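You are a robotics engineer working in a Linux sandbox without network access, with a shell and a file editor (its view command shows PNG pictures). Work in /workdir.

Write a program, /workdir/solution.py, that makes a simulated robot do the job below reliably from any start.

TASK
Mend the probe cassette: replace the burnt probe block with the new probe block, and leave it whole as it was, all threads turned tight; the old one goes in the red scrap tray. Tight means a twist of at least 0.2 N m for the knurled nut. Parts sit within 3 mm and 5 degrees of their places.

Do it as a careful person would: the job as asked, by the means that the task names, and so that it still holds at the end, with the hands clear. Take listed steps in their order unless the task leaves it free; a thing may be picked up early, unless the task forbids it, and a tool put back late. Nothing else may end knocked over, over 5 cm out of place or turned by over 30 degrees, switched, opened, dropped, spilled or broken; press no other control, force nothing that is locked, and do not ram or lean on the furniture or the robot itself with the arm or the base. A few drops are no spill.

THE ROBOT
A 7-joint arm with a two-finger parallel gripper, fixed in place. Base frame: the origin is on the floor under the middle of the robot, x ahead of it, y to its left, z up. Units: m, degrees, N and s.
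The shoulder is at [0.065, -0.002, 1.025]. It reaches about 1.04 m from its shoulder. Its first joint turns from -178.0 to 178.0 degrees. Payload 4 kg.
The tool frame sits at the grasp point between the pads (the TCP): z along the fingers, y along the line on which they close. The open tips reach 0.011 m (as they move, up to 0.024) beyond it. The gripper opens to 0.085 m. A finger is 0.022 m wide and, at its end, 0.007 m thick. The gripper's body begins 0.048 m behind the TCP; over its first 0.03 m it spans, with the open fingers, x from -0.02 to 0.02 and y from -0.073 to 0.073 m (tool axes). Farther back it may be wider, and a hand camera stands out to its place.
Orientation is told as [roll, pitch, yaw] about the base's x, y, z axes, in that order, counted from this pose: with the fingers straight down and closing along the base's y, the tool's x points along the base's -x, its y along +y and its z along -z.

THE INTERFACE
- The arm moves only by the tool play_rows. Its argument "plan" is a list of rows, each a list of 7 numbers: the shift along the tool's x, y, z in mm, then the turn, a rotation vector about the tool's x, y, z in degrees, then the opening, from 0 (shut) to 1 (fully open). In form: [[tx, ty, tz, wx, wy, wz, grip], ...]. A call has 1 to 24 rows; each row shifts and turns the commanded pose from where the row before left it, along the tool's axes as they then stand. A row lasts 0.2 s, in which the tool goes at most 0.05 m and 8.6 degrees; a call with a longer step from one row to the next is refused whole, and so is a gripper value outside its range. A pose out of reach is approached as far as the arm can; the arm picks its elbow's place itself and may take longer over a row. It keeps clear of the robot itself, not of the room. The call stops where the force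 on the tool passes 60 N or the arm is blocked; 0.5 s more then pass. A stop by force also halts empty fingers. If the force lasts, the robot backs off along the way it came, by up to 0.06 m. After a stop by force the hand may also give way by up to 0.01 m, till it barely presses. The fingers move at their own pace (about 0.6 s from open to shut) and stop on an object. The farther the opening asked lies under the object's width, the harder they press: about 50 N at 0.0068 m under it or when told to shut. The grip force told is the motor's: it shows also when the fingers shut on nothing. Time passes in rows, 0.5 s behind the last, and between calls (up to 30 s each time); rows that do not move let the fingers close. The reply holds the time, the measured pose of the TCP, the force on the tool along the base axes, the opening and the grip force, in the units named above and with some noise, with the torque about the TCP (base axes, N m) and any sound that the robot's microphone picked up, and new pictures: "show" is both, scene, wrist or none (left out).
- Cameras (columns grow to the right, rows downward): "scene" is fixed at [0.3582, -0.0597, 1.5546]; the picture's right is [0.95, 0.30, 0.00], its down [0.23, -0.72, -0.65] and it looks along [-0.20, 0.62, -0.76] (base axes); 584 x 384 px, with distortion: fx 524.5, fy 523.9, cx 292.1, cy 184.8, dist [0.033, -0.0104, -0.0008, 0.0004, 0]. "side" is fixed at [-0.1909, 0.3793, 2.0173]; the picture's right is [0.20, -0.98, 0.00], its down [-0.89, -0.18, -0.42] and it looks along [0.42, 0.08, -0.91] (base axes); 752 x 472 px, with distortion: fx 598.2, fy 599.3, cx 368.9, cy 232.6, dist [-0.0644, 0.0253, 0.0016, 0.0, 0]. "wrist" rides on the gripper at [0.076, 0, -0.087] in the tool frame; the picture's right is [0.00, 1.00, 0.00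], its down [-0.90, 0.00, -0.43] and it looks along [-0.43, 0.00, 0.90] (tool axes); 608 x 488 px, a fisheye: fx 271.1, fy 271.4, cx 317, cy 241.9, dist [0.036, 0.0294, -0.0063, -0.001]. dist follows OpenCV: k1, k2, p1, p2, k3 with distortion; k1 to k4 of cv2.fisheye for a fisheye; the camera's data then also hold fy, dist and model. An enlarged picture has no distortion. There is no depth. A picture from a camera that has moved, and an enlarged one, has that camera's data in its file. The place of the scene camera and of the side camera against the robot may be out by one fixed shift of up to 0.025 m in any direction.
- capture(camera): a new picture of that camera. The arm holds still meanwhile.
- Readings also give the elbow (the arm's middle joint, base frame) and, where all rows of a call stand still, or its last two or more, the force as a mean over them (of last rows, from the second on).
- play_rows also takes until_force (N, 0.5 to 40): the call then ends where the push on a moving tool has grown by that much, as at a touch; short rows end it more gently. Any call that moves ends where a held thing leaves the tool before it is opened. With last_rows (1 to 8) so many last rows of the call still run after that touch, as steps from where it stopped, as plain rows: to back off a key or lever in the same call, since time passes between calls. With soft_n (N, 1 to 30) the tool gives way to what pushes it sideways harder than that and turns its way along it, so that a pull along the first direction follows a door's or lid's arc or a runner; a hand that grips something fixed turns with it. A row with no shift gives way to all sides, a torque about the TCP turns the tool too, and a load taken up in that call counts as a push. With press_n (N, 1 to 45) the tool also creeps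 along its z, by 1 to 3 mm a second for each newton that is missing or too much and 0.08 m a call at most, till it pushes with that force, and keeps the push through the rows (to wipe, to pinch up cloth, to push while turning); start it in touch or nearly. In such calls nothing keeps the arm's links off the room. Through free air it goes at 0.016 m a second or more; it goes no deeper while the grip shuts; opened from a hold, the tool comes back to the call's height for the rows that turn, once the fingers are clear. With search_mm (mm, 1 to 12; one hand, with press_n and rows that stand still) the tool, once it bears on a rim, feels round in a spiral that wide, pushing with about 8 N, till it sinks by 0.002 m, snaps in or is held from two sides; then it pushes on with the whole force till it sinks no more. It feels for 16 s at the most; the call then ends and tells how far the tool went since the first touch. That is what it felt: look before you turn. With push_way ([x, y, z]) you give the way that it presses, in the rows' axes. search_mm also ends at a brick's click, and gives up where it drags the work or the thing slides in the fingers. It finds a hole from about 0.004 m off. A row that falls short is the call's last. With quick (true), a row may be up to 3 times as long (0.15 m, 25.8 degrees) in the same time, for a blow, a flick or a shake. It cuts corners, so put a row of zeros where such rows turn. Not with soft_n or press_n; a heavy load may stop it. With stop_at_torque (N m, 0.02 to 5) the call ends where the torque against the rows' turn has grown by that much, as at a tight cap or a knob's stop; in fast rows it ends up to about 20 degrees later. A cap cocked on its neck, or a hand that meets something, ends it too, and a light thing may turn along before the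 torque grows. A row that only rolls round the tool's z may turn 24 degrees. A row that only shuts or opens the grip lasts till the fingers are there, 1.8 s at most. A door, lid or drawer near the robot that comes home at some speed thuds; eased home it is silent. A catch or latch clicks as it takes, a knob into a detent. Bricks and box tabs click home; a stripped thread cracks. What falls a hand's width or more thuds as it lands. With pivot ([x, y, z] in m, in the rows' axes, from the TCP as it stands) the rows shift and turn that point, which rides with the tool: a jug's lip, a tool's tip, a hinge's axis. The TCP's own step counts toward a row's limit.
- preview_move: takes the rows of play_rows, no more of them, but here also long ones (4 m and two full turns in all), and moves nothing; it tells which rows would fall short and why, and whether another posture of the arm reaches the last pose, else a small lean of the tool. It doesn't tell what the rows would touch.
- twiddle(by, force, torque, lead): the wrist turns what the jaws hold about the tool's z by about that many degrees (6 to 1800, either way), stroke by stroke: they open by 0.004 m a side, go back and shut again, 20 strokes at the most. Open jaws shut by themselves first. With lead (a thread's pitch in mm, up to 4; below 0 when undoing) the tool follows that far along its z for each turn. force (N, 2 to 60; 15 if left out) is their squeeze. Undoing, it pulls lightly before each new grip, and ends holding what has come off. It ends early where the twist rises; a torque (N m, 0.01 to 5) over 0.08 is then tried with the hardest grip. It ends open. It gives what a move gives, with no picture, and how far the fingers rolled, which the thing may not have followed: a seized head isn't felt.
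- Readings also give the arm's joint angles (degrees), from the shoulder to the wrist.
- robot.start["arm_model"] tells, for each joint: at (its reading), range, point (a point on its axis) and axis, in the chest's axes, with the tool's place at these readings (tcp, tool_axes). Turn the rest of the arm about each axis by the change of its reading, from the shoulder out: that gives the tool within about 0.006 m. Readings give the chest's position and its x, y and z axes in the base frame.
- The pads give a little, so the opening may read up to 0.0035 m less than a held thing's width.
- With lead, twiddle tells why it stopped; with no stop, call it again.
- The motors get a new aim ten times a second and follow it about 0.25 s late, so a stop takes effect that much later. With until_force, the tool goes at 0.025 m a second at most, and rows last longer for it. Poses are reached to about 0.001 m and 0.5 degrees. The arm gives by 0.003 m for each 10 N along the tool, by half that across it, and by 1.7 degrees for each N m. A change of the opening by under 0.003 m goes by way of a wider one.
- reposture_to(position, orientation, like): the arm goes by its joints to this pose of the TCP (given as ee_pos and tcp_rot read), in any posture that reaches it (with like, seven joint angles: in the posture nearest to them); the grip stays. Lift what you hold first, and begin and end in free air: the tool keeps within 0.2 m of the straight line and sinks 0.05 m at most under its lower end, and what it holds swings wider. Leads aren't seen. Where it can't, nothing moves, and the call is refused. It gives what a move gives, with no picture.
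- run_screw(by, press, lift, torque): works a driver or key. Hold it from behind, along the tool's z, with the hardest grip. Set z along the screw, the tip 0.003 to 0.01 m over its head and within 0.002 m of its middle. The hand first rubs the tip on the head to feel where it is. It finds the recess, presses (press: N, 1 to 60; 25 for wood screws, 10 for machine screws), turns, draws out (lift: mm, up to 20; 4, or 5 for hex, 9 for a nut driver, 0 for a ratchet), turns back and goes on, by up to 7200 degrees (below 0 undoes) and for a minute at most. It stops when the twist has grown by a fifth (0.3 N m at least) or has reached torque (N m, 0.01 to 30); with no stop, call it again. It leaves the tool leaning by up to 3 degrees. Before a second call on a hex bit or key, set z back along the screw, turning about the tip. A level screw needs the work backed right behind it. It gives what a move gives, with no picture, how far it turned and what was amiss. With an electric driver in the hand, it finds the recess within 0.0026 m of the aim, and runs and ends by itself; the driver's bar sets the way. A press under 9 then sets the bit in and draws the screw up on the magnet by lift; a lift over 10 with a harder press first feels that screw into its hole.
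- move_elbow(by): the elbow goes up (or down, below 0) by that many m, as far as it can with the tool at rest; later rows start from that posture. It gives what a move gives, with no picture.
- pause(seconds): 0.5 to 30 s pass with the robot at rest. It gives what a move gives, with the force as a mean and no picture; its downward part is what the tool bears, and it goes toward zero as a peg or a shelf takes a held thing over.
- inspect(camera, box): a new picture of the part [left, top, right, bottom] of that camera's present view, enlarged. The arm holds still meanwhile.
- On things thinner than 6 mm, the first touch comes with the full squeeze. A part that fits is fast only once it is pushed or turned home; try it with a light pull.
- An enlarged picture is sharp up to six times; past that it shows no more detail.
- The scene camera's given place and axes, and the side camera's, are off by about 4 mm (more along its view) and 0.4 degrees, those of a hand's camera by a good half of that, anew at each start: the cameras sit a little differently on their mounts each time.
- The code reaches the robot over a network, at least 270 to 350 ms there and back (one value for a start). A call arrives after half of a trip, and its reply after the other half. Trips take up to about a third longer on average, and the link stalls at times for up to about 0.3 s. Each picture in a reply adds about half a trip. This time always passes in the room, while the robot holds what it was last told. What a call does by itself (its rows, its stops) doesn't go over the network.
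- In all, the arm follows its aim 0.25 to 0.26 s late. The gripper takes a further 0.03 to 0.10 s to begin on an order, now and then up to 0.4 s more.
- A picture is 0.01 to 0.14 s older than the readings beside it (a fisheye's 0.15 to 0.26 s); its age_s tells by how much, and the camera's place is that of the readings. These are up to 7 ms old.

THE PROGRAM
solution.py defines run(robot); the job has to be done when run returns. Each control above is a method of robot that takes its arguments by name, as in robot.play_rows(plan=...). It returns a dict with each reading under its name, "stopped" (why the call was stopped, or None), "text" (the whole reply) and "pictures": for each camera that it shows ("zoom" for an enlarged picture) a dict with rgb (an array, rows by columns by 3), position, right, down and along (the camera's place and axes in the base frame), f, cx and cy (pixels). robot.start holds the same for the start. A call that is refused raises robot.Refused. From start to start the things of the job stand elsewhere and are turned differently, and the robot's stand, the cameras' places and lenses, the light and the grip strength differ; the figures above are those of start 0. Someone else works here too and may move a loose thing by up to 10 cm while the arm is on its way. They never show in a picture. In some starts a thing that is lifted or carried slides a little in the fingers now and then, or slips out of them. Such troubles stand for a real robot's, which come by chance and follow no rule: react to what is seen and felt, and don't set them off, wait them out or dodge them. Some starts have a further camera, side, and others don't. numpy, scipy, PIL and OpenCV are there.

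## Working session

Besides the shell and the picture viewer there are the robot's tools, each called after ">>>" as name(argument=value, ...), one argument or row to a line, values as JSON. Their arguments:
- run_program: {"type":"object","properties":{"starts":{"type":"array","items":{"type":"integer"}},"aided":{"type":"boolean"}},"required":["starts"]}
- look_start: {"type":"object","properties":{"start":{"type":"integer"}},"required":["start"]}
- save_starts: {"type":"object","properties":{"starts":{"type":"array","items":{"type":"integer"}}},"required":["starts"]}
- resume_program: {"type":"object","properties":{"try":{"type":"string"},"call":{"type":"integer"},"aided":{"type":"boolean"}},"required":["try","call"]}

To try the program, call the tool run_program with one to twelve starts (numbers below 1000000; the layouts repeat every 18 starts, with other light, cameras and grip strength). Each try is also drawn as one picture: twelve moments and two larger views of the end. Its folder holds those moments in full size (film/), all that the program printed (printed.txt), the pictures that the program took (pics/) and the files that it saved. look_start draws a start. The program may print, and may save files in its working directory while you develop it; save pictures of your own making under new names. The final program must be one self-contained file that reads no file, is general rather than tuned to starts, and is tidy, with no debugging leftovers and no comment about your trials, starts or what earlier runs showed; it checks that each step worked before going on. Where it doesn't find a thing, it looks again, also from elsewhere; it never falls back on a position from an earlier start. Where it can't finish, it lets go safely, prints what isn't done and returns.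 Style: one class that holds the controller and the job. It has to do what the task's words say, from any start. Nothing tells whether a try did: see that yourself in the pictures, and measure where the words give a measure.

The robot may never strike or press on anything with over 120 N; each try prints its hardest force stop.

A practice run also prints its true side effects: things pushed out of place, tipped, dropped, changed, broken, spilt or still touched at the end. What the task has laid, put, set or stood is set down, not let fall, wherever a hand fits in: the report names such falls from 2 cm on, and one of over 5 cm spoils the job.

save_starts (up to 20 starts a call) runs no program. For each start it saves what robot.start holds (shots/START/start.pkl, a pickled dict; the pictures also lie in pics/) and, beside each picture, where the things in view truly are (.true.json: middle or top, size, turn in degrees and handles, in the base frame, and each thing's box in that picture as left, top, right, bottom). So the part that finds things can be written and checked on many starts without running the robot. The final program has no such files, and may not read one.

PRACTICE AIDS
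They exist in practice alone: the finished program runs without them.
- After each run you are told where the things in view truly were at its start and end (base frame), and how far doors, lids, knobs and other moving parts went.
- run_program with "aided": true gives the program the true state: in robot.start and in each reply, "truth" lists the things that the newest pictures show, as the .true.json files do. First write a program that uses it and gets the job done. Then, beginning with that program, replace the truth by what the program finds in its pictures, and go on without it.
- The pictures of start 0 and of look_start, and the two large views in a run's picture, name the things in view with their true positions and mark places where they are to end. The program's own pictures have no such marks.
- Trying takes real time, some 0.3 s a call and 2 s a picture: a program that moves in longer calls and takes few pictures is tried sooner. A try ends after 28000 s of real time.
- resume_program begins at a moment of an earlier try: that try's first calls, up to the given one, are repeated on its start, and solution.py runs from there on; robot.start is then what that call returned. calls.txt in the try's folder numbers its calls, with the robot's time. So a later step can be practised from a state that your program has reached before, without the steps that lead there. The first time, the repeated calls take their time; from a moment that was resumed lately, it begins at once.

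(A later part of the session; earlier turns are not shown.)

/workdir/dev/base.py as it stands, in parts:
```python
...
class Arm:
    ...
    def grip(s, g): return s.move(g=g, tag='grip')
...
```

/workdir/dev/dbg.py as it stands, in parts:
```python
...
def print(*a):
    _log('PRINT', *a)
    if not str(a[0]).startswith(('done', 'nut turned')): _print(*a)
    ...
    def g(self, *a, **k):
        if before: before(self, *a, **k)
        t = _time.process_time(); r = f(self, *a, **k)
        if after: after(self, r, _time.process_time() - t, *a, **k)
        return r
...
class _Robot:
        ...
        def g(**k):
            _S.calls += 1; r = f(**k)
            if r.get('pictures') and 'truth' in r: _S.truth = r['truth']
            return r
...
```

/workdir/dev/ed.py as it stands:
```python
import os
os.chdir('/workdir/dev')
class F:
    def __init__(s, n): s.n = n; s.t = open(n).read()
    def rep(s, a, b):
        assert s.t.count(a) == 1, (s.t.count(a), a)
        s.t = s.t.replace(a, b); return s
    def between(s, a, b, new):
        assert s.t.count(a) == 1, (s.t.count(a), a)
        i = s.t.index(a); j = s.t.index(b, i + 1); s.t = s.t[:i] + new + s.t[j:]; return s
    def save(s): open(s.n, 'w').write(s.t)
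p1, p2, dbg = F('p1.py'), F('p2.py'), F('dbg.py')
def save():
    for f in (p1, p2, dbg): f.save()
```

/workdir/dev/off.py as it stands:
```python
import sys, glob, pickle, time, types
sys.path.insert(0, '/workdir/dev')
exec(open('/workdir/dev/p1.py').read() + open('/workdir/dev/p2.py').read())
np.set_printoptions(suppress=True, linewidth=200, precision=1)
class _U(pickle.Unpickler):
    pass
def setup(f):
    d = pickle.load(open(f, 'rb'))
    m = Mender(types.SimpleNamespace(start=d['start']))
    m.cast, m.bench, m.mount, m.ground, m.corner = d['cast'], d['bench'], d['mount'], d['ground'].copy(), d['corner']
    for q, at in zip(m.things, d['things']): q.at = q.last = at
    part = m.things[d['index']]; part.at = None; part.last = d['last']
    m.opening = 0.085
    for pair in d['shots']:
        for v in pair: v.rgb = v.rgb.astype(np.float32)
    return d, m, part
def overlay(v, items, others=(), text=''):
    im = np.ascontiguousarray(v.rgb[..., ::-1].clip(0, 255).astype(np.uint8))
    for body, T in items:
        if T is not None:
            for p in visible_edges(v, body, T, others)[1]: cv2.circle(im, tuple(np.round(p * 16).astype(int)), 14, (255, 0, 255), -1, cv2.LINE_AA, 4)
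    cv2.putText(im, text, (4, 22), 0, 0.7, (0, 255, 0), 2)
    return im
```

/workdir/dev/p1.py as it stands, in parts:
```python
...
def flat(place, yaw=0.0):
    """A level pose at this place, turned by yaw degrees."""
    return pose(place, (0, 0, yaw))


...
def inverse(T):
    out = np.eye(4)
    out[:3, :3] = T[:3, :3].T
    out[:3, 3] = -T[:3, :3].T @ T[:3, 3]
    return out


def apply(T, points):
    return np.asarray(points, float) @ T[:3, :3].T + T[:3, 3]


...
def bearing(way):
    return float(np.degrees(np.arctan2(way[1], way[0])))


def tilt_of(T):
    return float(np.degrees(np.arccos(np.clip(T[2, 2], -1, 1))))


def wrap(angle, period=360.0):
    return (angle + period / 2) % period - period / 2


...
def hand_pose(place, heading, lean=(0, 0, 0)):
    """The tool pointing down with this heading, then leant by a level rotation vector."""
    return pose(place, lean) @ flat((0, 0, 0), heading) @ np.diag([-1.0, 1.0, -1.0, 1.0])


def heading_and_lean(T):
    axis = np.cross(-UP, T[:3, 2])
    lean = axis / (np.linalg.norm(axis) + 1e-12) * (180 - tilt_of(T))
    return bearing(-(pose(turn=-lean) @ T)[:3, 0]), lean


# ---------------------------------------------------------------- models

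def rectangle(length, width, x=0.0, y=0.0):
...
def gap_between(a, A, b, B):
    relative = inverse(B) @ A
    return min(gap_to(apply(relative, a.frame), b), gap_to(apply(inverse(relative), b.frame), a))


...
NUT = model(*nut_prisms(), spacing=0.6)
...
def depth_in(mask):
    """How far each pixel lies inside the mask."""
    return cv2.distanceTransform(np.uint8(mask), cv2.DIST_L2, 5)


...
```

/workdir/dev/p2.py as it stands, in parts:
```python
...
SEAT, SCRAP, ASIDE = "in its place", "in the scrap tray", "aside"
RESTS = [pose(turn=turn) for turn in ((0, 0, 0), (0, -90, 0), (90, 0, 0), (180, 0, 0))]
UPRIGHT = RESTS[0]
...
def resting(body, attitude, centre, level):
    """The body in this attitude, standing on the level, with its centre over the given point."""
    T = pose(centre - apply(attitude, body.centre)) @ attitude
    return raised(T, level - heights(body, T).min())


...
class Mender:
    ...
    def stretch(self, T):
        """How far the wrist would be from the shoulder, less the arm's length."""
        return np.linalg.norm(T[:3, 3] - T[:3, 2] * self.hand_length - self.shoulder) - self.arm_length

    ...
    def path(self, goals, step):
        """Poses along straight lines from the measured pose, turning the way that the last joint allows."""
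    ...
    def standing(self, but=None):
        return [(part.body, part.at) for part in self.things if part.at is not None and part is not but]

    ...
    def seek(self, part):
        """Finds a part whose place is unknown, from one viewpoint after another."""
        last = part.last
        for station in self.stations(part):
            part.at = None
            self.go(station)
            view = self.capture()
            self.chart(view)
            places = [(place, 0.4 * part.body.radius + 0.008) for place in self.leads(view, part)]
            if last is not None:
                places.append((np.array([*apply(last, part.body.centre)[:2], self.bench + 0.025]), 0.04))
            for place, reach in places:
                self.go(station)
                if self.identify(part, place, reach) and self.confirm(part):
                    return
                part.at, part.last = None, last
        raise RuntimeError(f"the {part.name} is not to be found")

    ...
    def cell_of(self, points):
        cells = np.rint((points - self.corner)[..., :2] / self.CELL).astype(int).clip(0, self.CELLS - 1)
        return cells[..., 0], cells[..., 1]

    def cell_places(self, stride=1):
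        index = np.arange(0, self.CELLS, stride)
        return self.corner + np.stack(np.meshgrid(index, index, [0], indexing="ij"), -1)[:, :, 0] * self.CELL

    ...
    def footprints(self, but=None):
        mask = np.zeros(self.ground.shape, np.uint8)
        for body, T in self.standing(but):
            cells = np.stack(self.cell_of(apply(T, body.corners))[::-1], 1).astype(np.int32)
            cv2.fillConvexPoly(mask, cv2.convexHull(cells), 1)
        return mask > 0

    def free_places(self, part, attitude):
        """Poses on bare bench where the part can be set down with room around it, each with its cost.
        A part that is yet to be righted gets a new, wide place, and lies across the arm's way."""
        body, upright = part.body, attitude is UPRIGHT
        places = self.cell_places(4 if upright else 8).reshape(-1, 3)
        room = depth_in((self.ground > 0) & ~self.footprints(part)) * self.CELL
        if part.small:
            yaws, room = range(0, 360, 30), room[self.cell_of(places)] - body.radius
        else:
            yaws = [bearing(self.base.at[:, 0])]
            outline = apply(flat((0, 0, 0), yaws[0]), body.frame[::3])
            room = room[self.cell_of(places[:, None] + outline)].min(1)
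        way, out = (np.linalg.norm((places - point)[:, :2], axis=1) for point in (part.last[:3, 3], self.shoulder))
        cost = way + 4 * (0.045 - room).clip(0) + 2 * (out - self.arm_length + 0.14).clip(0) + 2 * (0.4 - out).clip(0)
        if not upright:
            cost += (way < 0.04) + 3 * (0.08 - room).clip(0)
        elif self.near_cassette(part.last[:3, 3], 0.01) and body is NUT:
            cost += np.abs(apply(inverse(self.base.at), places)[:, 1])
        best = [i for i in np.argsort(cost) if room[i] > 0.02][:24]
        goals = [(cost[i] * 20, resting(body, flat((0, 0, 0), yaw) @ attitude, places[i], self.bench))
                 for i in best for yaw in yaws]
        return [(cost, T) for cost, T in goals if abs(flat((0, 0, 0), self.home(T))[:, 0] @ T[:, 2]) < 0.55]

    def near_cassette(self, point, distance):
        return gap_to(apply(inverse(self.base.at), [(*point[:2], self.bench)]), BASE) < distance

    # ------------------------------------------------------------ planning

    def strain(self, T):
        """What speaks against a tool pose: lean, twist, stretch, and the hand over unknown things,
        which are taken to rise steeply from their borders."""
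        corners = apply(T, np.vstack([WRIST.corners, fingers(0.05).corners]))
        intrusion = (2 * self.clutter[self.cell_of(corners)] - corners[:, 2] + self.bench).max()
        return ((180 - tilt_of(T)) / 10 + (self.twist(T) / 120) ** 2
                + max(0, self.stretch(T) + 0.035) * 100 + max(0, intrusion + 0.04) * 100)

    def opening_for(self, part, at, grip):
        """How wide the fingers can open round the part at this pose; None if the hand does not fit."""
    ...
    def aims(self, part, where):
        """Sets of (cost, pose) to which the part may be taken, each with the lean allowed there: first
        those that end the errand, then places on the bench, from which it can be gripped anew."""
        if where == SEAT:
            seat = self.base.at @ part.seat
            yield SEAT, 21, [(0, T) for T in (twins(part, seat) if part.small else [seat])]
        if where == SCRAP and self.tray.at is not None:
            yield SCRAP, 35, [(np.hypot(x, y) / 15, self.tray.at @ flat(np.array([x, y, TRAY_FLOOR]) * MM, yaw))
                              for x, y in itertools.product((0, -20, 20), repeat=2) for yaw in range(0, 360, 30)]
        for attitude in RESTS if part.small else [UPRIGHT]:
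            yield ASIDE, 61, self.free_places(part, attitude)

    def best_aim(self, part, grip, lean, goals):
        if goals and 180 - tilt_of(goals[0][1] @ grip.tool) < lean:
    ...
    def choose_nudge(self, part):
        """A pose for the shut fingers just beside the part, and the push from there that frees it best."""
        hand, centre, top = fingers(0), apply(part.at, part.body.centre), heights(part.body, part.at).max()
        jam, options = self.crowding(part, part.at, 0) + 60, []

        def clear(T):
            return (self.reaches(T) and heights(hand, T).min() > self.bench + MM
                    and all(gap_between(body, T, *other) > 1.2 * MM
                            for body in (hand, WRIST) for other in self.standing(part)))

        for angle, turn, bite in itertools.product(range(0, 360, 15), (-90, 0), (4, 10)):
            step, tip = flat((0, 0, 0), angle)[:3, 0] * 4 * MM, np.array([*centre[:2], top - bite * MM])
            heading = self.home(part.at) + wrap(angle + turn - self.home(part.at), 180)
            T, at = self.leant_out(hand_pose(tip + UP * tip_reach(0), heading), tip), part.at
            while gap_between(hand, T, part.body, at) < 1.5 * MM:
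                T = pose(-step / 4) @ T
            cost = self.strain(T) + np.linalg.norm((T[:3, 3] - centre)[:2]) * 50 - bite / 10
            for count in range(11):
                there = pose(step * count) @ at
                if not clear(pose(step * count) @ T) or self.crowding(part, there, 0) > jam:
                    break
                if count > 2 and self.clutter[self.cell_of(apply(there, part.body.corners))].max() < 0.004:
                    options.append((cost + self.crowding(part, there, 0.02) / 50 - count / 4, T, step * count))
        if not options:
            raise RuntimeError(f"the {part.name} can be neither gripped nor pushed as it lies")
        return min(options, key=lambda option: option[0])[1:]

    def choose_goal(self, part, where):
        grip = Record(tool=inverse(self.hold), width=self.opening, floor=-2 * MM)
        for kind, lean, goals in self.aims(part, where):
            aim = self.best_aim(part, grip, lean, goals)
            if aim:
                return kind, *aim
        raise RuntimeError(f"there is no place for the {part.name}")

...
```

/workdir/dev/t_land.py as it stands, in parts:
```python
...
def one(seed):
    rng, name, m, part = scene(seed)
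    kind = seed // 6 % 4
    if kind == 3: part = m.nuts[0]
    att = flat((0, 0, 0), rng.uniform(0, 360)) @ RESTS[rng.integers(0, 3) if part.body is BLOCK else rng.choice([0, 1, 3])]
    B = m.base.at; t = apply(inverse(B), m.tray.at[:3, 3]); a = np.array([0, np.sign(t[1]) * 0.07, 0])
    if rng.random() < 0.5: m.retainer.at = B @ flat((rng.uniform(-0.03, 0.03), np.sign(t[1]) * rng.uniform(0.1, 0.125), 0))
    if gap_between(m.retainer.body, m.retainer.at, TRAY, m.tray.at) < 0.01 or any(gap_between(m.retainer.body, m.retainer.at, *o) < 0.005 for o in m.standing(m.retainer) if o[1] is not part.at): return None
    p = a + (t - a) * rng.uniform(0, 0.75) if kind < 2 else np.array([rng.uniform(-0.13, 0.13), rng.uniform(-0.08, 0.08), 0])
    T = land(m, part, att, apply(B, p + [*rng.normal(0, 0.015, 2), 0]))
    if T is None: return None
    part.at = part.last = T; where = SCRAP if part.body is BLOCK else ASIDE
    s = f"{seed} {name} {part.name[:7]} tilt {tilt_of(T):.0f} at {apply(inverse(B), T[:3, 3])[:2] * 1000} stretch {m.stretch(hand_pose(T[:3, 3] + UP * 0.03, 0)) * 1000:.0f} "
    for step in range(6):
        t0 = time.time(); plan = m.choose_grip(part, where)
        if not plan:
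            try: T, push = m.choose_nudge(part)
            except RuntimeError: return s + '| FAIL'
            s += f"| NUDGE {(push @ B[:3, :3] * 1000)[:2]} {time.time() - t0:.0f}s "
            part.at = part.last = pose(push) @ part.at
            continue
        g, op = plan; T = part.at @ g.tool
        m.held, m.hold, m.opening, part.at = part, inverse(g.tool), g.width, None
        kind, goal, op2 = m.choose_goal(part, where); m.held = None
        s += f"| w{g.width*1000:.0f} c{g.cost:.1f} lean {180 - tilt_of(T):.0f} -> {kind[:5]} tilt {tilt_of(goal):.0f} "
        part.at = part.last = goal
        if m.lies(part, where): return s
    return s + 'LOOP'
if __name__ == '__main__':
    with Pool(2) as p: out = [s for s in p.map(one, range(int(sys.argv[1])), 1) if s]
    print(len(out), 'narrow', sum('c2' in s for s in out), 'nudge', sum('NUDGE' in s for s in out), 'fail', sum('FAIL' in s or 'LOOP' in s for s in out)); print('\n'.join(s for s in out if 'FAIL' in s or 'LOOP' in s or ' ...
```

```bash
cd /workdir/dev && grep -h "GOAL.*aside" ../runs/022_*/log.txt | sed 's/.*GOAL \(.*\) aside.*rel \(\[[^]]*\]\).*/\1 \2/' | sort | tr '\n' ';'; python - <<'E'
s=open('t_land.py').read()
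a=s.index("    if rng.random() < 0.5: m.retainer.at"); b=s.index("    p = a + (t - a)")
s=s[:a]+'''    part.at = None
    for q, xy in ((m.guide, (0, 0.125)), (m.retainer, (rng.uniform(-0.03, 0.03), -rng.uniform(0.1, 0.125))), (m.nuts[1], (-0.18, 0.03))):
        T = B @ flat((*xy, 0))
        if all(gap_between(q.body, T, *o) > 0.015 for o in m.standing()): q.at = q.last = T
'''+s[b:]
open('t_land.py','w').write(s)
E
export OMP_NUM_THREADS=1 OPENBLAS_NUM_THREADS=1; time timeout 570 python t_land.py 200
```

```text
guide plate [  -8.24 -119.98];guide plate [  0.05 124.45];guide plate [  0.07 124.45];guide plate [  0.38 124.45];guide plate [  0.42 124.45];guide plate [ -0.08 124.45];guide plate [ -0.26 124.45];guide plate [-11.48 158.38];guide plate [-45.15 124.49];guide plate [-68.06 169.63];guide plate [-78.67 136.07];guide plate [168.15 103.76];knurled nut [ -0.11 101.82];knurled nut [ 68.28 101.56];knurled nut [ 72.2  103.86];knurled nut [-167.95   24.33];knurled nut [-169.64   23.14];knurled nut [-169.69   22.77];knurled nut [-169.75   45.08];knurled nut [-180.89   34.64];knurled nut [-180.9    34.56];knurled nut [-181.     34.04];knurled nut [-181.01   34.02];knurled nut [-181.04   33.82];knurled nut [-181.06   33.75];knurled nut [-181.09   33.57];knurled nut [-183.94   40.26];knurled nut [113.23 101.72];knurled nut [146.98  90.67];knurled nut [147.02  90.61];knurled nut [158.27  56.9 ];knurled nut [158.42  56.48];knurled nut [158.42  79.13];knurled nut [158.63  78.72];knurled nut [169.86  44.68];knurled nut [184.01   7.74];new probe block [192.28  22.26];new probe block [214.95  90.13];retainer plate [ -22.42 -101.87];retainer plate [ -22.72 -101.8 ];retainer plate [ 103.69 -152.73];retainer plate [ 135.69 -152.81];retainer plate [ 167.85 -104.24];retainer plate [-55.83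  88.11];retainer plate [147.78 180.45];retainer plate [192.14 181.22];retainer plate [215.36 180.23];retainer plate [226.09 169.95];retainer plate [226.16 169.86];retainer plate [226.16 169.86];retainer plate [226.34 169.61];retainer plate [226.35 146.96];retainer plate [226.7  123.68];retainer plate [226.79 169.02];retainer plate [237.65 158.29];retainer plate [249.41 191.3 ];200 narrow 50 nudge 22 fail 7
0 start12 old pro tilt 90 at [-124.2  -35.9] stretch -54 | NUDGE [-10.4  38.6] 2s | w32 c20.4 lean 0 -> aside tilt 90 | w32 c1.5 lean 30 -> aside tilt 0 | w32 c0.1 lean 10 -> in th tilt 0 
6 start12 old pro tilt 90 at [-120.3  -50.8] stretch -39 | NUDGE [  0. -12.] 1s | NUDGE [-0.1 40. ] 1s | NUDGE [ 18.1 -31.1] 2s | w32 c1.7 lean 10 -> aside tilt 90 | w32 c1.5 lean 30 -> aside tilt 0 | w32 c0.1 lean 10 -> in th tilt 0 
26 start4 old pro tilt 90 at [-112.8  -68.9] stretch -117 | NUDGE [ 8.4 30.9] 2s | w32 c0.5 lean 0 -> aside tilt 90 | w32 c1.5 lean 30 -> aside tilt 0 | w32 c0.0 lean 0 -> in th tilt 0 
47 start9 knurled tilt 90 at [104.3 -28.8] stretch 9 | w25 c2.3 lean 10 -> aside tilt 90 | w25 c0.5 lean 0 -> aside tilt 90 | w25 c0.5 lean 0 -> aside tilt 90 | w25 c0.5 lean 0 -> aside tilt 90 | w25 c0.5 lean 0 -> aside tilt 90 | w25 c0.5 lean 0 -> aside tilt 90 LOOP
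51 start5 old pro tilt 90 at [-130.5 -114.9] stretch -110 | NUDGE [ 20.1 -34.6] 2s | w20 c1.1 lean 0 -> aside tilt 90 | w20 c0.1 lean 60 -> in th tilt 0 
53 start9 old pro tilt 90 at [  6.4 -69.7] stretch 13 | NUDGE [ 38.6 -10.3] 2s | w20 c0.4 lean 10 -> aside tilt 90 | w20 c0.1 lean 60 -> in th tilt 0 
65 start9 old pro tilt 90 at [113.6 -33.6] stretch 17 | NUDGE [ 10.4 -38.6] 2s | w32 c1.5 lean 30 -> aside tilt 0 | w32 c0.0 lean 0 -> in th tilt 0 
77 start9 old pro tilt 90 at [-67.3 -56. ] stretch -19 | NUDGE [-38.6  10.3] 2s | w32 c20.4 lean 0 -> aside tilt 90 | w32 c1.5 lean 30 -> aside tilt 0 | w32 c0.0 lean 0 -> in th tilt 0 
83 start9 old pro tilt 90 at [-13.9 -70.8] stretch 8 | NUDGE [-40.  -0.] 2s | NUDGE [-34.8  -9.3] 2s | w32 c1.5 lean 30 -> aside tilt 0 | w32 c0.0 lean 0 -> in th tilt 0 
93 start5 knurled tilt 90 at [ 18.  -64.1] stretch -110 | NUDGE [-28.2 -28.4] 3s | w25 c0.5 lean 0 -> aside tilt 90 | w25 c1.5 lean 30 -> aside tilt 0 
99 start5 old pro tilt 90 at [-87.8 -71.6] stretch -141 | w20 c0.5 lean 0 -> aside tilt 90 | w20 c0.5 lean 0 -> aside tilt 90 | w20 c0.5 lean 0 -> aside tilt 90 | w20 c0.5 lean 0 -> aside tilt 90 | w20 c0.5 lean 0 -> aside tilt 90 | w20 c0.5 lean 0 -> aside tilt 90 LOOP
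106 start8 old pro tilt 90 at [-133.9  -91.5] stretch -201 | NUDGE [ 0. 40.] 1s | NUDGE [ 16.  -27.7] 2s | w32 c20.4 lean 0 -> aside tilt 90 | w32 c1.5 lean 30 -> aside tilt 0 | w32 c0.0 lean 0 -> in th tilt 0 
107 start9 old pro tilt 90 at [-89.  -86.4] stretch 8 | NUDGE [-38.6  10.3] 3s | NUDGE [19.3  5.2] 3s | NUDGE [-19.3  -5.2] 4s | NUDGE [19.3  5.2] 3s | NUDGE [-19.3  -5.2] 4s | NUDGE [19.3  5.2] 3s LOOP
115 start13 knurled tilt 0 at [-129.8  -64.6] stretch -232 | NUDGE [  3.1 -11.6] 2s | NUDGE [-8.5 -8.5] 2s | NUDGE [ -3.1 -11.6] 1s | FAIL
119 start9 knurled tilt 90 at [ 73.3 -73.9] stretch 38 | NUDGE [38.6 10.4] 2s | w25 c2.2 lean 31 -> aside tilt 90 | w25 c0.5 lean 0 -> aside tilt 90 | w25 c0.5 lean 0 -> aside tilt 90 | w25 c0.5 lean 0 -> aside tilt 90 | w25 c0.5 lean 0 -> aside tilt 90 LOOP
140 start4 knurled tilt 180 at [ 14.4 -52.5] stretch -110 | NUDGE [40.  -0.2] 2s | NUDGE [40.  -0.2] 2s | w25 c1.5 lean 0 -> aside tilt 180 | w25 c2.4 lean 50 -> aside tilt 90 | w25 c0.8 lean 50 -> aside tilt 0 
149 start9 old pro tilt 90 at [-66.5 -66.5] stretch -8 | NUDGE [-23.2  -6.2] 3s | w20 c0.3 lean 30 -> aside tilt 0 | w20 c0.0 lean 0 -> in th tilt 0 
150 start12 old pro tilt 90 at [-138.   -88.2] stretch -1 | NUDGE [ 10.4 -38.6] 1s | w32 c0.9 lean 20 -> aside tilt 90 | w32 c1.5 lean 30 -> aside tilt 0 | w32 c0.1 lean 10 -> in th tilt 0 
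154 start8 old pro tilt 90 at [-136.  -70.] stretch -223 | NUDGE [ 8.3 30.9] 2s | NUDGE [-10.3  38.6] 2s | NUDGE [-10.   17.3] 3s | w32 c1.1 lean 0 -> aside tilt 90 | w32 c1.5 lean 30 -> aside tilt 0 | w20 c0.0 lean 0 -> in th tilt 0 
161 start9 old pro tilt 90 at [ 43.3 -53.4] stretch 9 | NUDGE [40.  0.] 1s | NUDGE [ 38.6 -10.3] 1s | NUDGE [40.  0.] 3s | NUDGE [ 34.6 -20. ] 3s | NUDGE [34.6 20. ] 4s | NUDGE [34.6 20. ] 4s LOOP
167 start9 knurled tilt 180 at [114.3 -17.5] stretch 4 | NUDGE [  0. -36.] 1s | w25 c2.0 lean 10 -> aside tilt 180 | w25 c2.4 lean 50 -> aside tilt 90 | w25 c0.8 lean 50 -> aside tilt 0 
173 start9 old pro tilt 90 at [-35.2 -69.8] stretch 2 | NUDGE [-40.  -0.] 3s | NUDGE [-16.  -0.] 3s | w20 c0.3 lean 30 -> aside tilt 0 | w20 c0.0 lean 0 -> in th tilt 0 
177 start5 old pro tilt 90 at [-112.4  -62.3] stretch -158 | NUDGE [ 7.2 27.1] 2s | w32 c0.5 lean 0 -> aside tilt 90 | w32 c1.5 lean 30 -> aside tilt 0 | w32 c0.0 lean 0 -> in th tilt 0 
181 start13 old pro tilt 90 at [113.7  10.2] stretch -199 | NUDGE [10.4 38.6] 3s | w20 c0.3 lean 30 -> aside tilt 0 | w32 c0.0 lean 0 -> in th tilt 0 
189 start5 knurled tilt 180 at [-108.3  -85.1] stretch -134 | w25 c1.5 lean 0 -> aside tilt 180 | w25 c1.5 lean 0 -> aside tilt 180 | w25 c1.5 lean 0 -> aside tilt 180 | w25 c1.5 lean 0 -> aside tilt 180 | w25 c1.5 lean 0 -> aside tilt 180 | w25 c1.5 lean 0 -> aside tilt 180 LOOP
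real	2m16.481s
user	4m26.769s
sys	0m2.429s
```

```bash
cd /workdir/dev && python - <<'E'
s=open('t_land.py').read()
s=s.replace("""tilt {tilt_of(goal):.0f} \"""","""tilt {tilt_of(goal):.0f} " + (f"{apply(inverse(B), goal[:3, 3])[:2] * 1000} st {m.stretch(goal @ g.tool) * 1000:.0f} " if VERB else '')""")
s=s.replace("NAMES =","VERB = len(sys.argv) > 2\nNAMES =")
s=s.replace("if __name__ == '__main__':","if __name__ == '__main__' and VERB:\n    for k in sys.argv[1:]: print(one(int(k)))\nelif __name__ == '__main__':")
s=s.replace("    part.at = part.last = T; where","    global LAST; LAST = m, part\n    part.at = part.last = T; where")
open('t_land.py','w').write(s)
E
python t_land.py 47 99 189 119; python - <<'E'
import sys; sys.argv=['x']
import t_land; from t_land import *
ims=[]
for k in (47,99,115,161,107,189):
    one(k); m,part=t_land.LAST
    im=np.uint8(m.ground.astype(int)*100+120); im[m.footprints()]=60
    im=cv2.resize(im,(600,600),interpolation=0)[...,None].repeat(3,2)
    c=np.array(m.cell_of(part.at[:3,3]))[::-1]*2; cv2.circle(im,tuple(map(int,c)),5,(0,0,255),-1)
    s=(m.shoulder-m.corner)[:2][::-1]/m.CELL*2; cv2.circle(im,tuple(map(int,s)),int((m.arm_length-0.14)/m.CELL*2),(0,255,0),1)
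    ims.append(im)
cv2.imwrite('/tmp/m.png',np.vstack([np.hstack(ims[:3]),np.hstack(ims[3:])]))
E
```

```text
47 start9 knurled tilt 90 at [104.3 -28.8] stretch 9 | w25 c2.3 lean 10 -> aside tilt 90 [172.2 122.1] st -101 | w25 c0.5 lean 0 -> aside tilt 90 [194.9 144.7] st -87 | w25 c0.5 lean 0 -> aside tilt 90 [228.5 178.4] st -88 | w25 c0.5 lean 0 -> aside tilt 90 [194.9 144.7] st -87 | w25 c0.5 lean 0 -> aside tilt 90 [228.5 178.4] st -88 | w25 c0.5 lean 0 -> aside tilt 90 [194.9 144.7] st -87 LOOP
99 start5 old pro tilt 90 at [-87.8 -71.6] stretch -141 | w20 c0.5 lean 0 -> aside tilt 90 [ -88.5 -119.2] st -89 | w20 c0.5 lean 0 -> aside tilt 90 [-66.  -96.5] st -103 | w20 c0.5 lean 0 -> aside tilt 90 [  -7.3 -109.3] st -74 | w20 c0.5 lean 0 -> aside tilt 90 [ -88.5 -119.2] st -89 | w20 c0.5 lean 0 -> aside tilt 90 [-66.  -96.5] st -103 | w20 c0.5 lean 0 -> aside tilt 90 [  -7.3 -109.3] st -74 LOOP
189 start5 knurled tilt 180 at [-108.3  -85.1] stretch -134 | w25 c1.5 lean 0 -> aside tilt 180 [ -45.2 -102. ] st -101 | w25 c1.5 lean 0 -> aside tilt 180 [ -90.4 -102.1] st -115 | w25 c1.5 lean 0 -> aside tilt 180 [ -45.2 -102. ] st -101 | w25 c1.5 lean 0 -> aside tilt 180 [ -90.4 -102.1] st -115 | w25 c1.5 lean 0 -> aside tilt 180 [ -45.2 -102. ] st -101 | w25 c1.5 lean 0 -> aside tilt 180 [ -90.4 -102.1] st -115 LOOP
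119 start9 knurled tilt 90 at [ 73.3 -73.9] stretch 38 | NUDGE [38.6 10.4] 3s | w25 c2.2 lean 31 -> aside tilt 90 [172.2 122.1] st -200 | w25 c0.5 lean 0 -> aside tilt 90 [194.9 144.7] st -87 | w25 c0.5 lean 0 -> aside tilt 90 [228.5 178.4] st -88 | w25 c0.5 lean 0 -> aside tilt 90 [194.9 144.7] st -87 | w25 c0.5 lean 0 -> aside tilt 90 [228.5 178.4] st -88 LOOP
```

View /tmp/m.png

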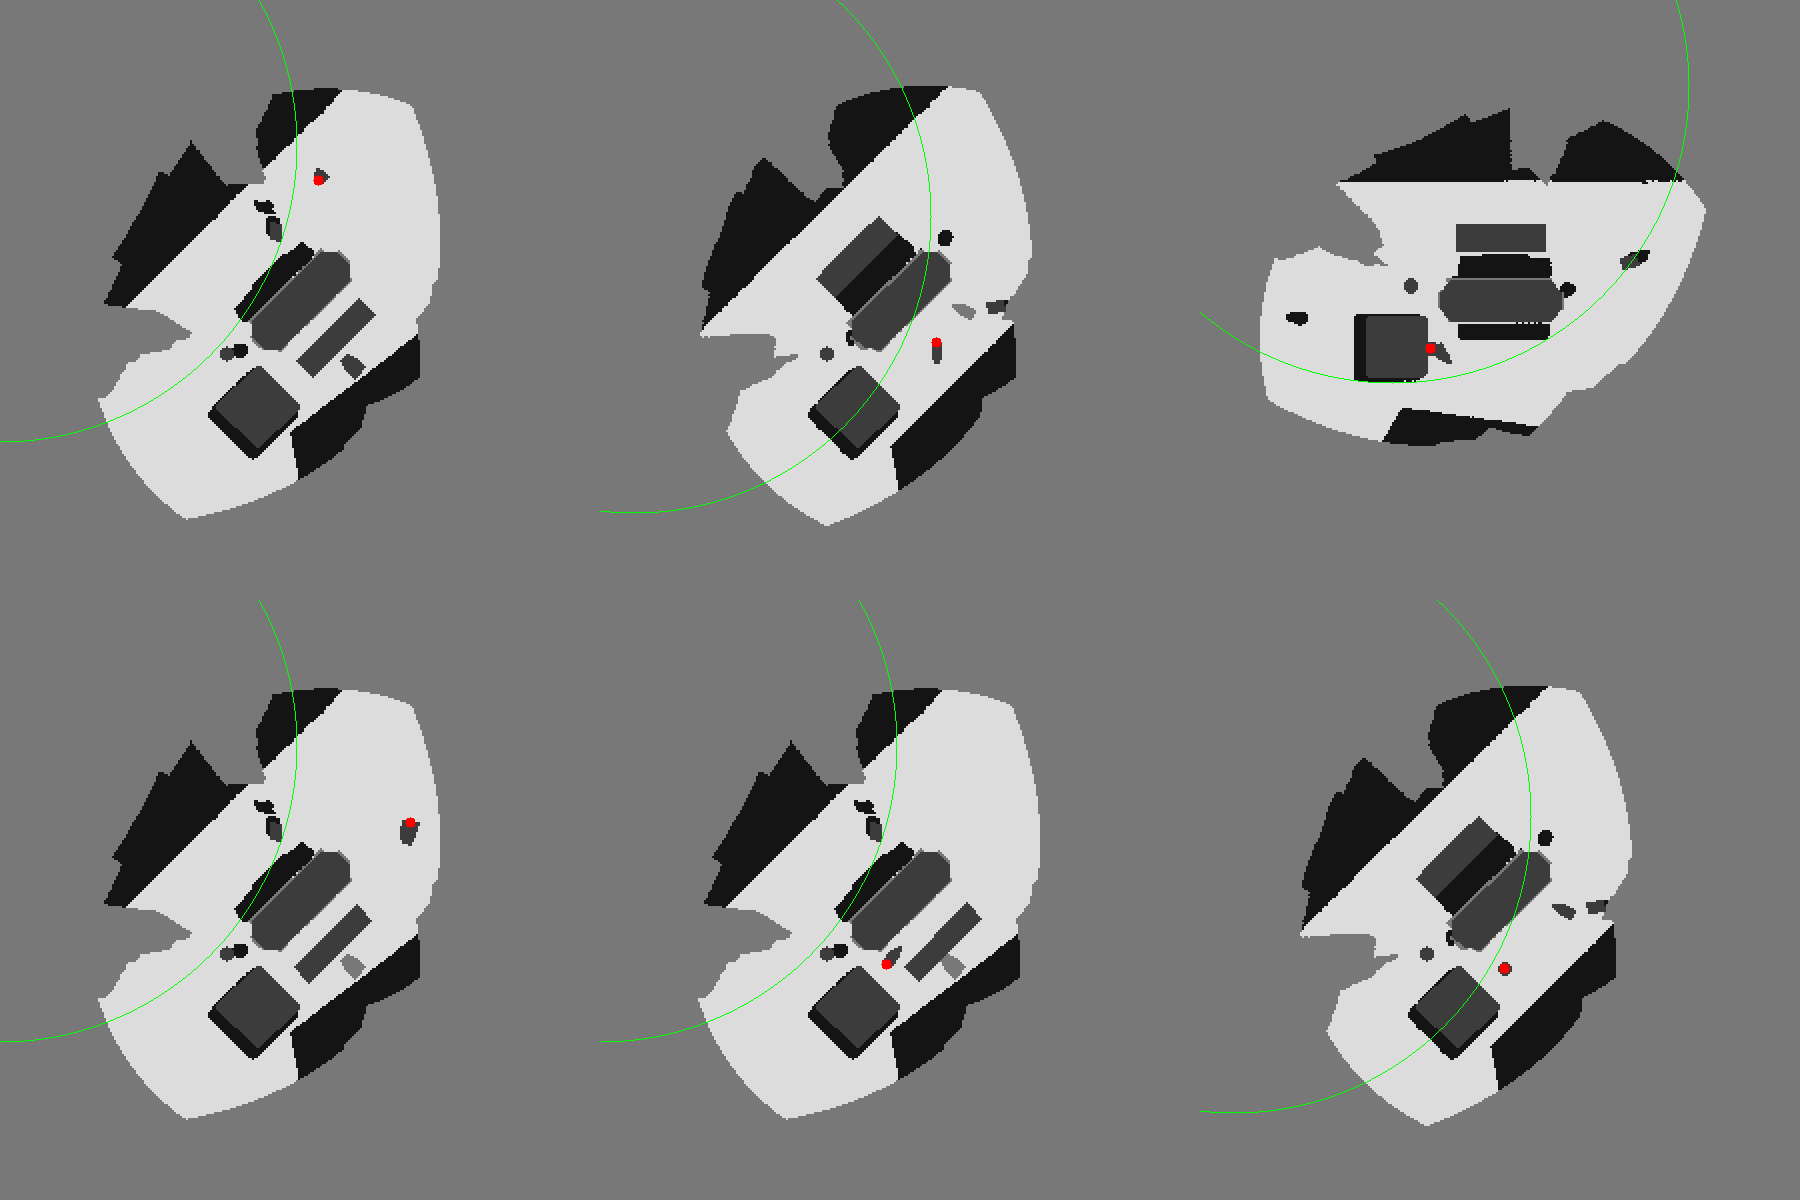

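```bash
cd /workdir/dev && python - <<'E'
from ed import *
p1.rep('''def wrap(angle, period=360.0):''','''def lean_of(T):
    """The angle by which a tool pose is off straight down."""
    return 180 - tilt_of(T)


def wrap(angle, period=360.0):''')
p1.rep('''(180 - tilt_of(T))
    return bearing''','''lean_of(T)
    return bearing''')
import re
p2.t = p2.t.replace("(180 - tilt_of(T)) / 10", "lean_of(T) / 10").replace("180 - tilt_of(", "lean_of(")
p2.between('''    def free_places(self, part, attitude):''','''    def near_cassette(''','''    def free_places(self, part, attitude):
        """Poses on bare bench where the part can be set down with room around it, each with its cost.
        A part that is yet to be righted gets a new, wide place, where the leaning hand can take it."""
        body, upright = part.body, attitude is UPRIGHT
        places = self.cell_places(4 if upright else 8).reshape(-1, 3)
        room = depth_in((self.ground > 0) & ~self.footprints(part)) * self.CELL
        if part.small:
            yaws, room = range(0, 360, 30), room[self.cell_of(places)] - body.radius
        else:
            yaws = [bearing(self.base.at[:, 0])]
            outline = apply(flat((0, 0, 0), yaws[0]), body.frame[::3])
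            room = room[self.cell_of(places[:, None] + outline)].min(1)
        way, out = (np.linalg.norm((places - point)[:, :2], axis=1) for point in (part.last[:3, 3], self.shoulder))
        cost = way + 4 * (0.045 - room).clip(0) + 2 * (out - self.arm_length + 0.14).clip(0) + 2 * (0.4 - out).clip(0)
        if not upright:
            cost += (way < 0.04) + 3 * (0.08 - room).clip(0)
        elif self.near_cassette(part.last[:3, 3], 0.01) and body is NUT:
            cost += np.abs(apply(inverse(self.base.at), places)[:, 1])
        best = [i for i in np.argsort(cost) if room[i] > 0.02][:24 if upright else 100]
        goals = [(cost[i] * 20, resting(body, flat((0, 0, 0), yaw) @ attitude, places[i], self.bench))
                 for i in best for yaw in yaws]
        if upright:
            return goals
        righting = [grip for grip in part.grips if lean_of(grip.tool) < tilt_of(attitude) - 45
                    and lean_of(attitude @ grip.tool) < 61 and abs((attitude @ grip.tool)[2, 1]) < 0.1]
        goals = (goal for goal in goals if any(
            self.strain(goal[1] @ grip.tool) < 8 and self.opening_for(part, goal[1], grip) for grip in righting))
        return list(itertools.islice(goals, 40))

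''')
p2.rep("for count in range(11):","for count in range(16):")
save()
s=open('t_land.py').read()
a=s.index("    for q, xy in"); b=s.index("    p = a + (t - a)")
s=s[:a]+'''    cells = m.cell_places(); rel = apply(inverse(B), cells.reshape(-1, 3)).reshape(300, 300, 3)
    m.ground[(m.ground <= 0) & (rel[..., 0] > -0.3) & (rel[..., 0] < 0.22) & (rel[..., 1] > -0.14) & (rel[..., 1] < 0.17)] = 1
    m.clutter = (depth_in(m.ground < 0) - depth_in(m.ground >= 0)) * m.CELL
    for q in (m.nuts[0], m.nuts[1], m.guide, m.retainer):
        if q is part: continue
        q.last = B @ q.seat; g = min(q.grips, key=lambda g: g.cost + m.strain(q.last @ g.tool))
        m.hold, m.opening = inverse(g.tool), g.width
        q.at = q.last = m.choose_goal(q, ASIDE)[1]
'''+s[b:]
open('t_land.py','w').write(s)
E
grep -n "lean_of" p2.py | head -20; export OMP_NUM_THREADS=1 OPENBLAS_NUM_THREADS=1; time timeout 570 python t_land.py 300
```

```text
656:        righting = [grip for grip in part.grips if lean_of(grip.tool) < tilt_of(attitude) - 45
657:                    and lean_of(attitude @ grip.tool) < 61 and abs((attitude @ grip.tool)[2, 1]) < 0.1]
672:        return (lean_of(T) / 10 + (self.twist(T) / 120) ** 2
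704:        if goals and lean_of(goals[0][1] @ grip.tool) < lean:
717:                 if lean_of(part.at @ grip.tool) < steep and abs((part.at @ grip.tool)[2, 1]) < 0.6]
722:                if goals and lean_of(goals[0][1] @ grip.tool) < lean and openings(index):
real	9m30.019s
user	0m0.429s
sys	0m0.043s
```

```bash
cd /workdir/dev && pkill -f t_land; export OMP_NUM_THREADS=1 OPENBLAS_NUM_THREADS=1; cat > /tmp/prof.py <<'E'
import sys; sys.argv=['x']; sys.path.insert(0,'/workdir/dev')
import t_land, time, cProfile, pstats
pr=cProfile.Profile(); pr.enable()
for k in (47,99,189,0,1,2,3):
    t=time.time(); print(t_land.one(k), round(time.time()-t,1), flush=True)
pr.disable(); pstats.Stats(pr).sort_stats('cumtime').print_stats(16)
E
timeout 400 python /tmp/prof.py | cut -c1-260
```

```text
47 start9 knurled tilt 90 at [-36.2 -68.7] stretch 1 | w25 c0.5 lean 10 -> aside tilt 90 | w25 c1.5 lean 30 -> aside tilt 0  2.8
99 start5 old pro tilt 90 at [-86.6 -48.5] stretch -163 | w20 c1.6 lean 10 -> aside tilt 90 | w20 c0.1 lean 60 -> in th tilt 0  10.2
189 start5 knurled tilt 180 at [-13.1  52.4] stretch -226 | w25 c3.3 lean 0 -> aside tilt 180 | w25 c2.4 lean 50 -> aside tilt 90 | w25 c1.5 lean 30 -> aside tilt 0  8.5
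0 start12 old pro tilt 90 at [ -6.5 -57.2] stretch -26 | NUDGE [ 58.  -15.4] 9s | w32 c1.9 lean 40 -> aside tilt 180 | w20 c0.7 lean 50 -> aside tilt 90 | w20 c0.1 lean 60 -> in th tilt 0  25.9
1 start13 old pro tilt 90 at [-63.6 -60.1] stretch -219 | w20 c20.4 lean 0 -> aside tilt 90 | w20 c0.1 lean 60 -> in th tilt 0  7.8
2 start4 old pro tilt 0 at [-132.2  -55.3] stretch -132 | w12 c20.0 lean 0 -> in th tilt 0  3.0
3 start5 old pro tilt 0 at [-132.6  -90.4] stretch -136 | w20 c0.0 lean 0 -> in th tilt 0  1.5
         50774700 function calls (50754394 primitive calls) in 59.708 seconds

   Ordered by: cumulative time
   List reduced from 419 to 16 due to restriction <16>

   ncalls  tottime  percall  cumtime  percall filename:lineno(function)
        7    0.020    0.003   59.726    8.532 /workdir/dev/t_land.py:17(one)
      150    0.018    0.000   39.291    0.262 <string>:1201(aims)
       76    0.398    0.005   39.249    0.516 <string>:1143(free_places)
     8792    0.034    0.000   35.993    0.004 {built-in method builtins.any}
   111653    0.318    0.000   35.960    0.000 <string>:1168(<genexpr>)
       15    0.055    0.004   23.734    1.582 <string>:1222(choose_grip)
   139998    1.590    0.000   22.580    0.000 <string>:1177(strain)
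   236004    0.283    0.000   21.917    0.000 <string>:744(twist)
   236004    2.174    0.000   20.646    0.000 <string>:91(heading_and_lean)
    50104    0.296    0.000   20.045    0.000 <string>:1185(opening_for)
       40    0.002    0.000   19.272    0.482 <string>:1271(choose_goal)
   101851    0.131    0.000    9.922    0.000 <string>:752(reaches)
   621380    5.247    0.000    6.807    0.000 <string>:22(pose)
431619/431618    0.182    0.000    6.471    0.000 {built-in method builtins.min}
```

```bash
cd /workdir/dev && python - <<'E'
from ed import *
p1.between('''def heading_and_lean(T):''','''# ---------------------------------------------------------------- models''','''def heading_and_lean(T):
    """What hand_pose would make this tool pose from."""
    x, z = T[:3, 0], T[:3, 2]
    lean = np.array([z[1], -z[0], 0]) / (np.hypot(z[0], z[1]) + 1e-12) * lean_of(T)
    return bearing(-x - z * x[2] / (1.000001 - z[2])), lean


''')
p2.rep('''        for attitude in RESTS if part.small else [UPRIGHT]:
            yield ASIDE, 61, self.free_places(part, attitude)
''','''        for attitude in RESTS if part.small else [UPRIGHT]:
            if tilt_of(attitude) < tilt_of(part.last) + 60:
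                yield ASIDE, 61, self.free_places(part, attitude)
''')
p2.rep("itertools.islice(goals, 40)","itertools.islice(goals, 60)")
save()
E
python - <<'E'
from off import *
rng=np.random.default_rng(0); e=0
for i in range(2000):
    h=rng.uniform(-180,180); l=np.r_[rng.uniform(-50,50,2),0]*rng.choice([0,1])
    a,b=heading_and_lean(hand_pose((0,0,0),h,l)); e=max(e,abs(wrap(a-h)),np.abs(b-l).max())
print(e)
E
sed -i 's/out = \[s for s in p.map(one, range(int(sys.argv\[1\])), 1) if s\]/out = [s for s in p.imap(one, range(int(sys.argv[1]))) if s and not print(s, file=sys.stderr, flush=True)]/' t_land.py; export OMP_NUM_THREADS=1 OPENBLAS_NUM_THREADS=1; time timeout 570 python t_land.py 240 2>/tmp/land.txt; wc -l /tmp/land.txt
```

```text
1.359427210445574e-05
107 /tmp/land.txt
real	9m30.019s
user	0m0.545s
sys	0m0.058s
```

```bash
cd /workdir/dev && pkill -f t_land; grep "NUDGE\|LOOP\|FAIL" /tmp/land.txt | cut -c1-260; tail -2 /tmp/land.txt; top -bn1 | head -12
```

```text
0 start12 old pro tilt 90 at [ -6.5 -57.2] stretch -26 | NUDGE [ 58.  -15.4] 6s | NUDGE [ 58.  -15.4] 8s | NUDGE [57.9 15.6] 11s | NUDGE [57.9 15.6] 10s | NUDGE [57.9 15.6] 9s | NUDGE [51.9 30.1] 10s LOOP
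6 start12 old pro tilt 90 at [-49.  -47.8] stretch -40 | NUDGE [-51.9 -30.1] 5s | NUDGE [ 30.1 -51.9] 7s | NUDGE [60.   0.1] 9s | NUDGE [60.   0.1] 8s | NUDGE [60.   0.1] 7s | NUDGE [60.   0.1] 8s LOOP
7 start13 old pro tilt 90 at [-142.5 -103.7] stretch -194 | NUDGE [ 15.4 -58. ] 6s | w20 c0.1 lean 60 -> in th tilt 0 
11 start9 old pro tilt 90 at [-81.1 -82.8] stretch 6 | NUDGE [ 58.  -15.5] 8s | NUDGE [ 30. -52.] 11s | NUDGE [60.  0.] 8s | NUDGE [58.  15.5] 9s | NUDGE [-30. -52.] 8s | NUDGE [ 58.  -15.5] 8s LOOP
14 start4 old pro tilt 90 at [26.7 71.3] stretch -224 | NUDGE [60.  -0.2] 5s | NUDGE [ 29.8 -52.1] 6s | NUDGE [ 57.9 -15.8] 6s | NUDGE [-42.6 -42.3] 11s | NUDGE [-15.8 -57.9] 10s | NUDGE [-30.2 -51.8] 8s LOOP
26 start4 old pro tilt 90 at [ 28.7 -51.8] stretch -108 | NUDGE [ 51.8 -30.2] 6s | NUDGE [ 42.3 -42.6] 11s | NUDGE [60.  -0.2] 8s | NUDGE [60.  -0.2] 9s | NUDGE [52.1 29.8] 11s | NUDGE [52.1 29.8] 10s LOOP
29 start9 old pro tilt 90 at [-94.2 -95.8] stretch 16 | NUDGE [ 52. -30.] 6s | NUDGE [-52. -30.] 9s | NUDGE [ 58.  -15.5] 9s | w32 c1.5 lean 30 -> aside tilt 0 | w32 c0.0 lean 0 -> in th tilt 0 
31 start13 old pro tilt 90 at [-132.6  -86.2] stretch -210 | NUDGE [ 12.  -20.8] 5s | NUDGE [ -0.1 -60. ] 6s | w32 c1.5 lean 30 -> aside tilt 0 | w32 c0.0 lean 0 -> in th tilt 0 
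33 start5 old pro tilt 90 at [-112.2 -139.7] stretch -83 | NUDGE [  0.1 -24. ] 5s | NUDGE [60.   0.2] 8s | NUDGE [60.   0.2] 9s | NUDGE [60.   0.2] 7s | NUDGE [32.   0.1] 7s | NUDGE [ 58.  -15.4] 6s LOOP
35 start9 old pro tilt 90 at [-131.6  -41.1] stretch -42 | NUDGE [ 41.6 -24. ] 4s | w20 c0.5 lean 10 -> aside tilt 90 | w20 c0.1 lean 60 -> in th tilt 0 
36 start12 old pro tilt 90 at [129.2 -43.3] stretch -7 | NUDGE [60.   0.1] 4s | NUDGE [-29.9 -52. ] 8s | NUDGE [ 58.  -15.4] 9s | NUDGE [-42.3 -42.5] 8s | NUDGE [60.   0.1] 8s | NUDGE [60.   0.1] 8s LOOP
37 start13 old pro tilt 90 at [-114.2   61.9] stretch -350 | NUDGE [-57.9  15.7] 6s | NUDGE [-15.4  58. ] 10s | w32 c1.5 lean 30 -> aside tilt 0 | w20 c0.0 lean 0 -> in th tilt 0 
48 start12 old pro tilt 90 at [-38.3 -73.3] stretch -13 | NUDGE [ 58.  -15.4] 8s | NUDGE [ 15.6 -57.9] 10s | NUDGE [60.   0.1] 7s | NUDGE [60.   0.1] 9s | NUDGE [60.   0.1] 7s | NUDGE [60.   0.1] 8s LOOP
56 start4 old pro tilt 90 at [-137.4  -61.8] stretch -125 | NUDGE [ 15.3 -58. ] 5s | NUDGE [-30.2 -51.8] 8s | NUDGE [-52.1 -29.8] 7s | NUDGE [-60.    0.2] 10s | NUDGE [-60.    0.2] 11s | NUDGE [-58.  -15.3] 8s LOOP
58 start8 old pro tilt 90 at [-37.2 -69.5] stretch -190 | NUDGE [-52.   0.] 6s | w32 c1.5 lean 30 -> aside tilt 0 | w32 c0.0 lean 0 -> in th tilt 0 
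60 start12 old pro tilt 90 at [-117.8   75.3] stretch -165 | NUDGE [-58.   15.4] 6s | w32 c1.5 lean 30 -> aside tilt 0 | w32 c0.1 lean 10 -> in th tilt 0 
62 start4 old pro tilt 90 at [ 61.3 -41.9] stretch -106 | NUDGE [ 57.9 -15.8] 6s | NUDGE [52.1 29.8] 11s | NUDGE [52.1 29.8] 13s | NUDGE [52.1 29.8] 12s | NUDGE [52.1 29.8] 13s | NUDGE [52.1 29.8] 12s LOOP
65 start9 old pro tilt 90 at [-24.  -85.9] stretch 20 | NUDGE [-58.  -15.5] 5s | NUDGE [ 30. -52.] 9s | w32 c1.5 lean 30 -> aside tilt 0 | w32 c0.0 lean 0 -> in th tilt 0 
72 start12 old pro tilt 90 at [-82.7 -89.4] stretch -0 | NUDGE [-15.4 -58. ] 12s | NUDGE [60.   0.1] 9s | NUDGE [-60.   -0.1] 9s | NUDGE [60.   0.1] 9s | NUDGE [-60.   -0.1] 8s | NUDGE [60.   0.1] 8s LOOP
76 start8 old pro tilt 90 at [-120.1  -71.6] stretch -217 | NUDGE [-8.5 -8.5] 6s | NUDGE [ 0. 12.] 6s | NUDGE [ -0. -12.] 5s | NUDGE [ 0. 12.] 6s | NUDGE [ -0. -12.] 6s | NUDGE [ 0. 12.] 6s LOOP
77 start9 old pro tilt 90 at [-81.3 -53.1] stretch -24 | NUDGE [ 15.5 -58. ] 5s | NUDGE [-58.  -15.5] 12s | NUDGE [ 52. -30.] 8s | NUDGE [30.9 -8.3] 7s | NUDGE [-58.   15.5] 9s | NUDGE [ 58.  -15.5] 10s LOOP
82 start8 old pro tilt 90 at [-46.4 -93.2] stretch -172 | NUDGE [-60.   0.] 5s | NUDGE [-10.4   6. ] 7s | NUDGE [ 0. 12.] 6s | NUDGE [-15.5  58. ] 7s | NUDGE [-5.2 19.3] 7s | NUDGE [ -0. -12.] 7s LOOP
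91 start13 knurled tilt 90 at [100.8 -50.6] stretch -158 | NUDGE [60.  -0.1] 6s | w25 c1.5 lean 30 -> aside tilt 0 
93 start5 knurled tilt 90 at [ -8.7 -61.2] stretch -124 | NUDGE [-42.3 -42.6] 6s | w25 c0.5 lean 0 -> aside tilt 90 | w25 c1.5 lean 30 -> aside tilt 0 
102 start12 old pro tilt 90 at [-128.6 -115.3] stretch 25 | NUDGE [  0.1 -48. ] 3s | FAIL
104 start4 old pro tilt 90 at [-55.2 -68.3] stretch -111 | NUDGE [-52.1 -29.8] 8s | w32 c1.5 lean 30 -> aside tilt 0 | w20 c0.0 lean 0 -> in th tilt 0 
105 start5 old pro tilt 90 at [-37.5 -69.9] stretch -127 | w20 c1.5 lean 30 -> aside tilt 0 | w32 c0.0 lean 0 -> in th tilt 0 
106 start8 old pro tilt 90 at [ 20.2 -85.8] stretch -150 | w32 c1.5 lean 30 -> aside tilt 0 | w32 c0.0 lean 0 -> in th tilt 0 
top - 01:08:29 up  6:57,  0 users,  load average: 1.90, 1.89, 1.53
Tasks: 80 total, 1 running, 79 sleep, 0 d-sleep, 0 stopped, 0 zombie
%Cpu(s):  0.0 us,  2.3 sy,  0.0 ni, 95.3 id,  2.3 wa,  0.0 hi,  0.0 si,  0.0 st 
MiB Mem :   3984.8 total,   3451.5 free,    350.8 used,    432.6 buff/cache     
MiB Swap:      0.0 total,      0.0 free,      0.0 used.   3634.0 avail Mem 

  PID USER      PR  NI    VIRT    RES    SHR S  %CPU  %MEM     TIME+ COMMAND
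    1 root      10 -10   67016  14304  10044 S   0.0   0.4   2:14.55 process_a+
    2 root      20   0       0      0      0 S   0.0   0.0   0:00.00 kthreadd
    3 root      20   0       0      0      0 S   0.0   0.0   0:00.00 pool_work+
    4 root       0 -20       0      0      0 I   0.0   0.0   0:00.00 kworker/R+
    5 root       0 -20       0      0      0 I   0.0   0.0   0:00.00 kworker/R+
```

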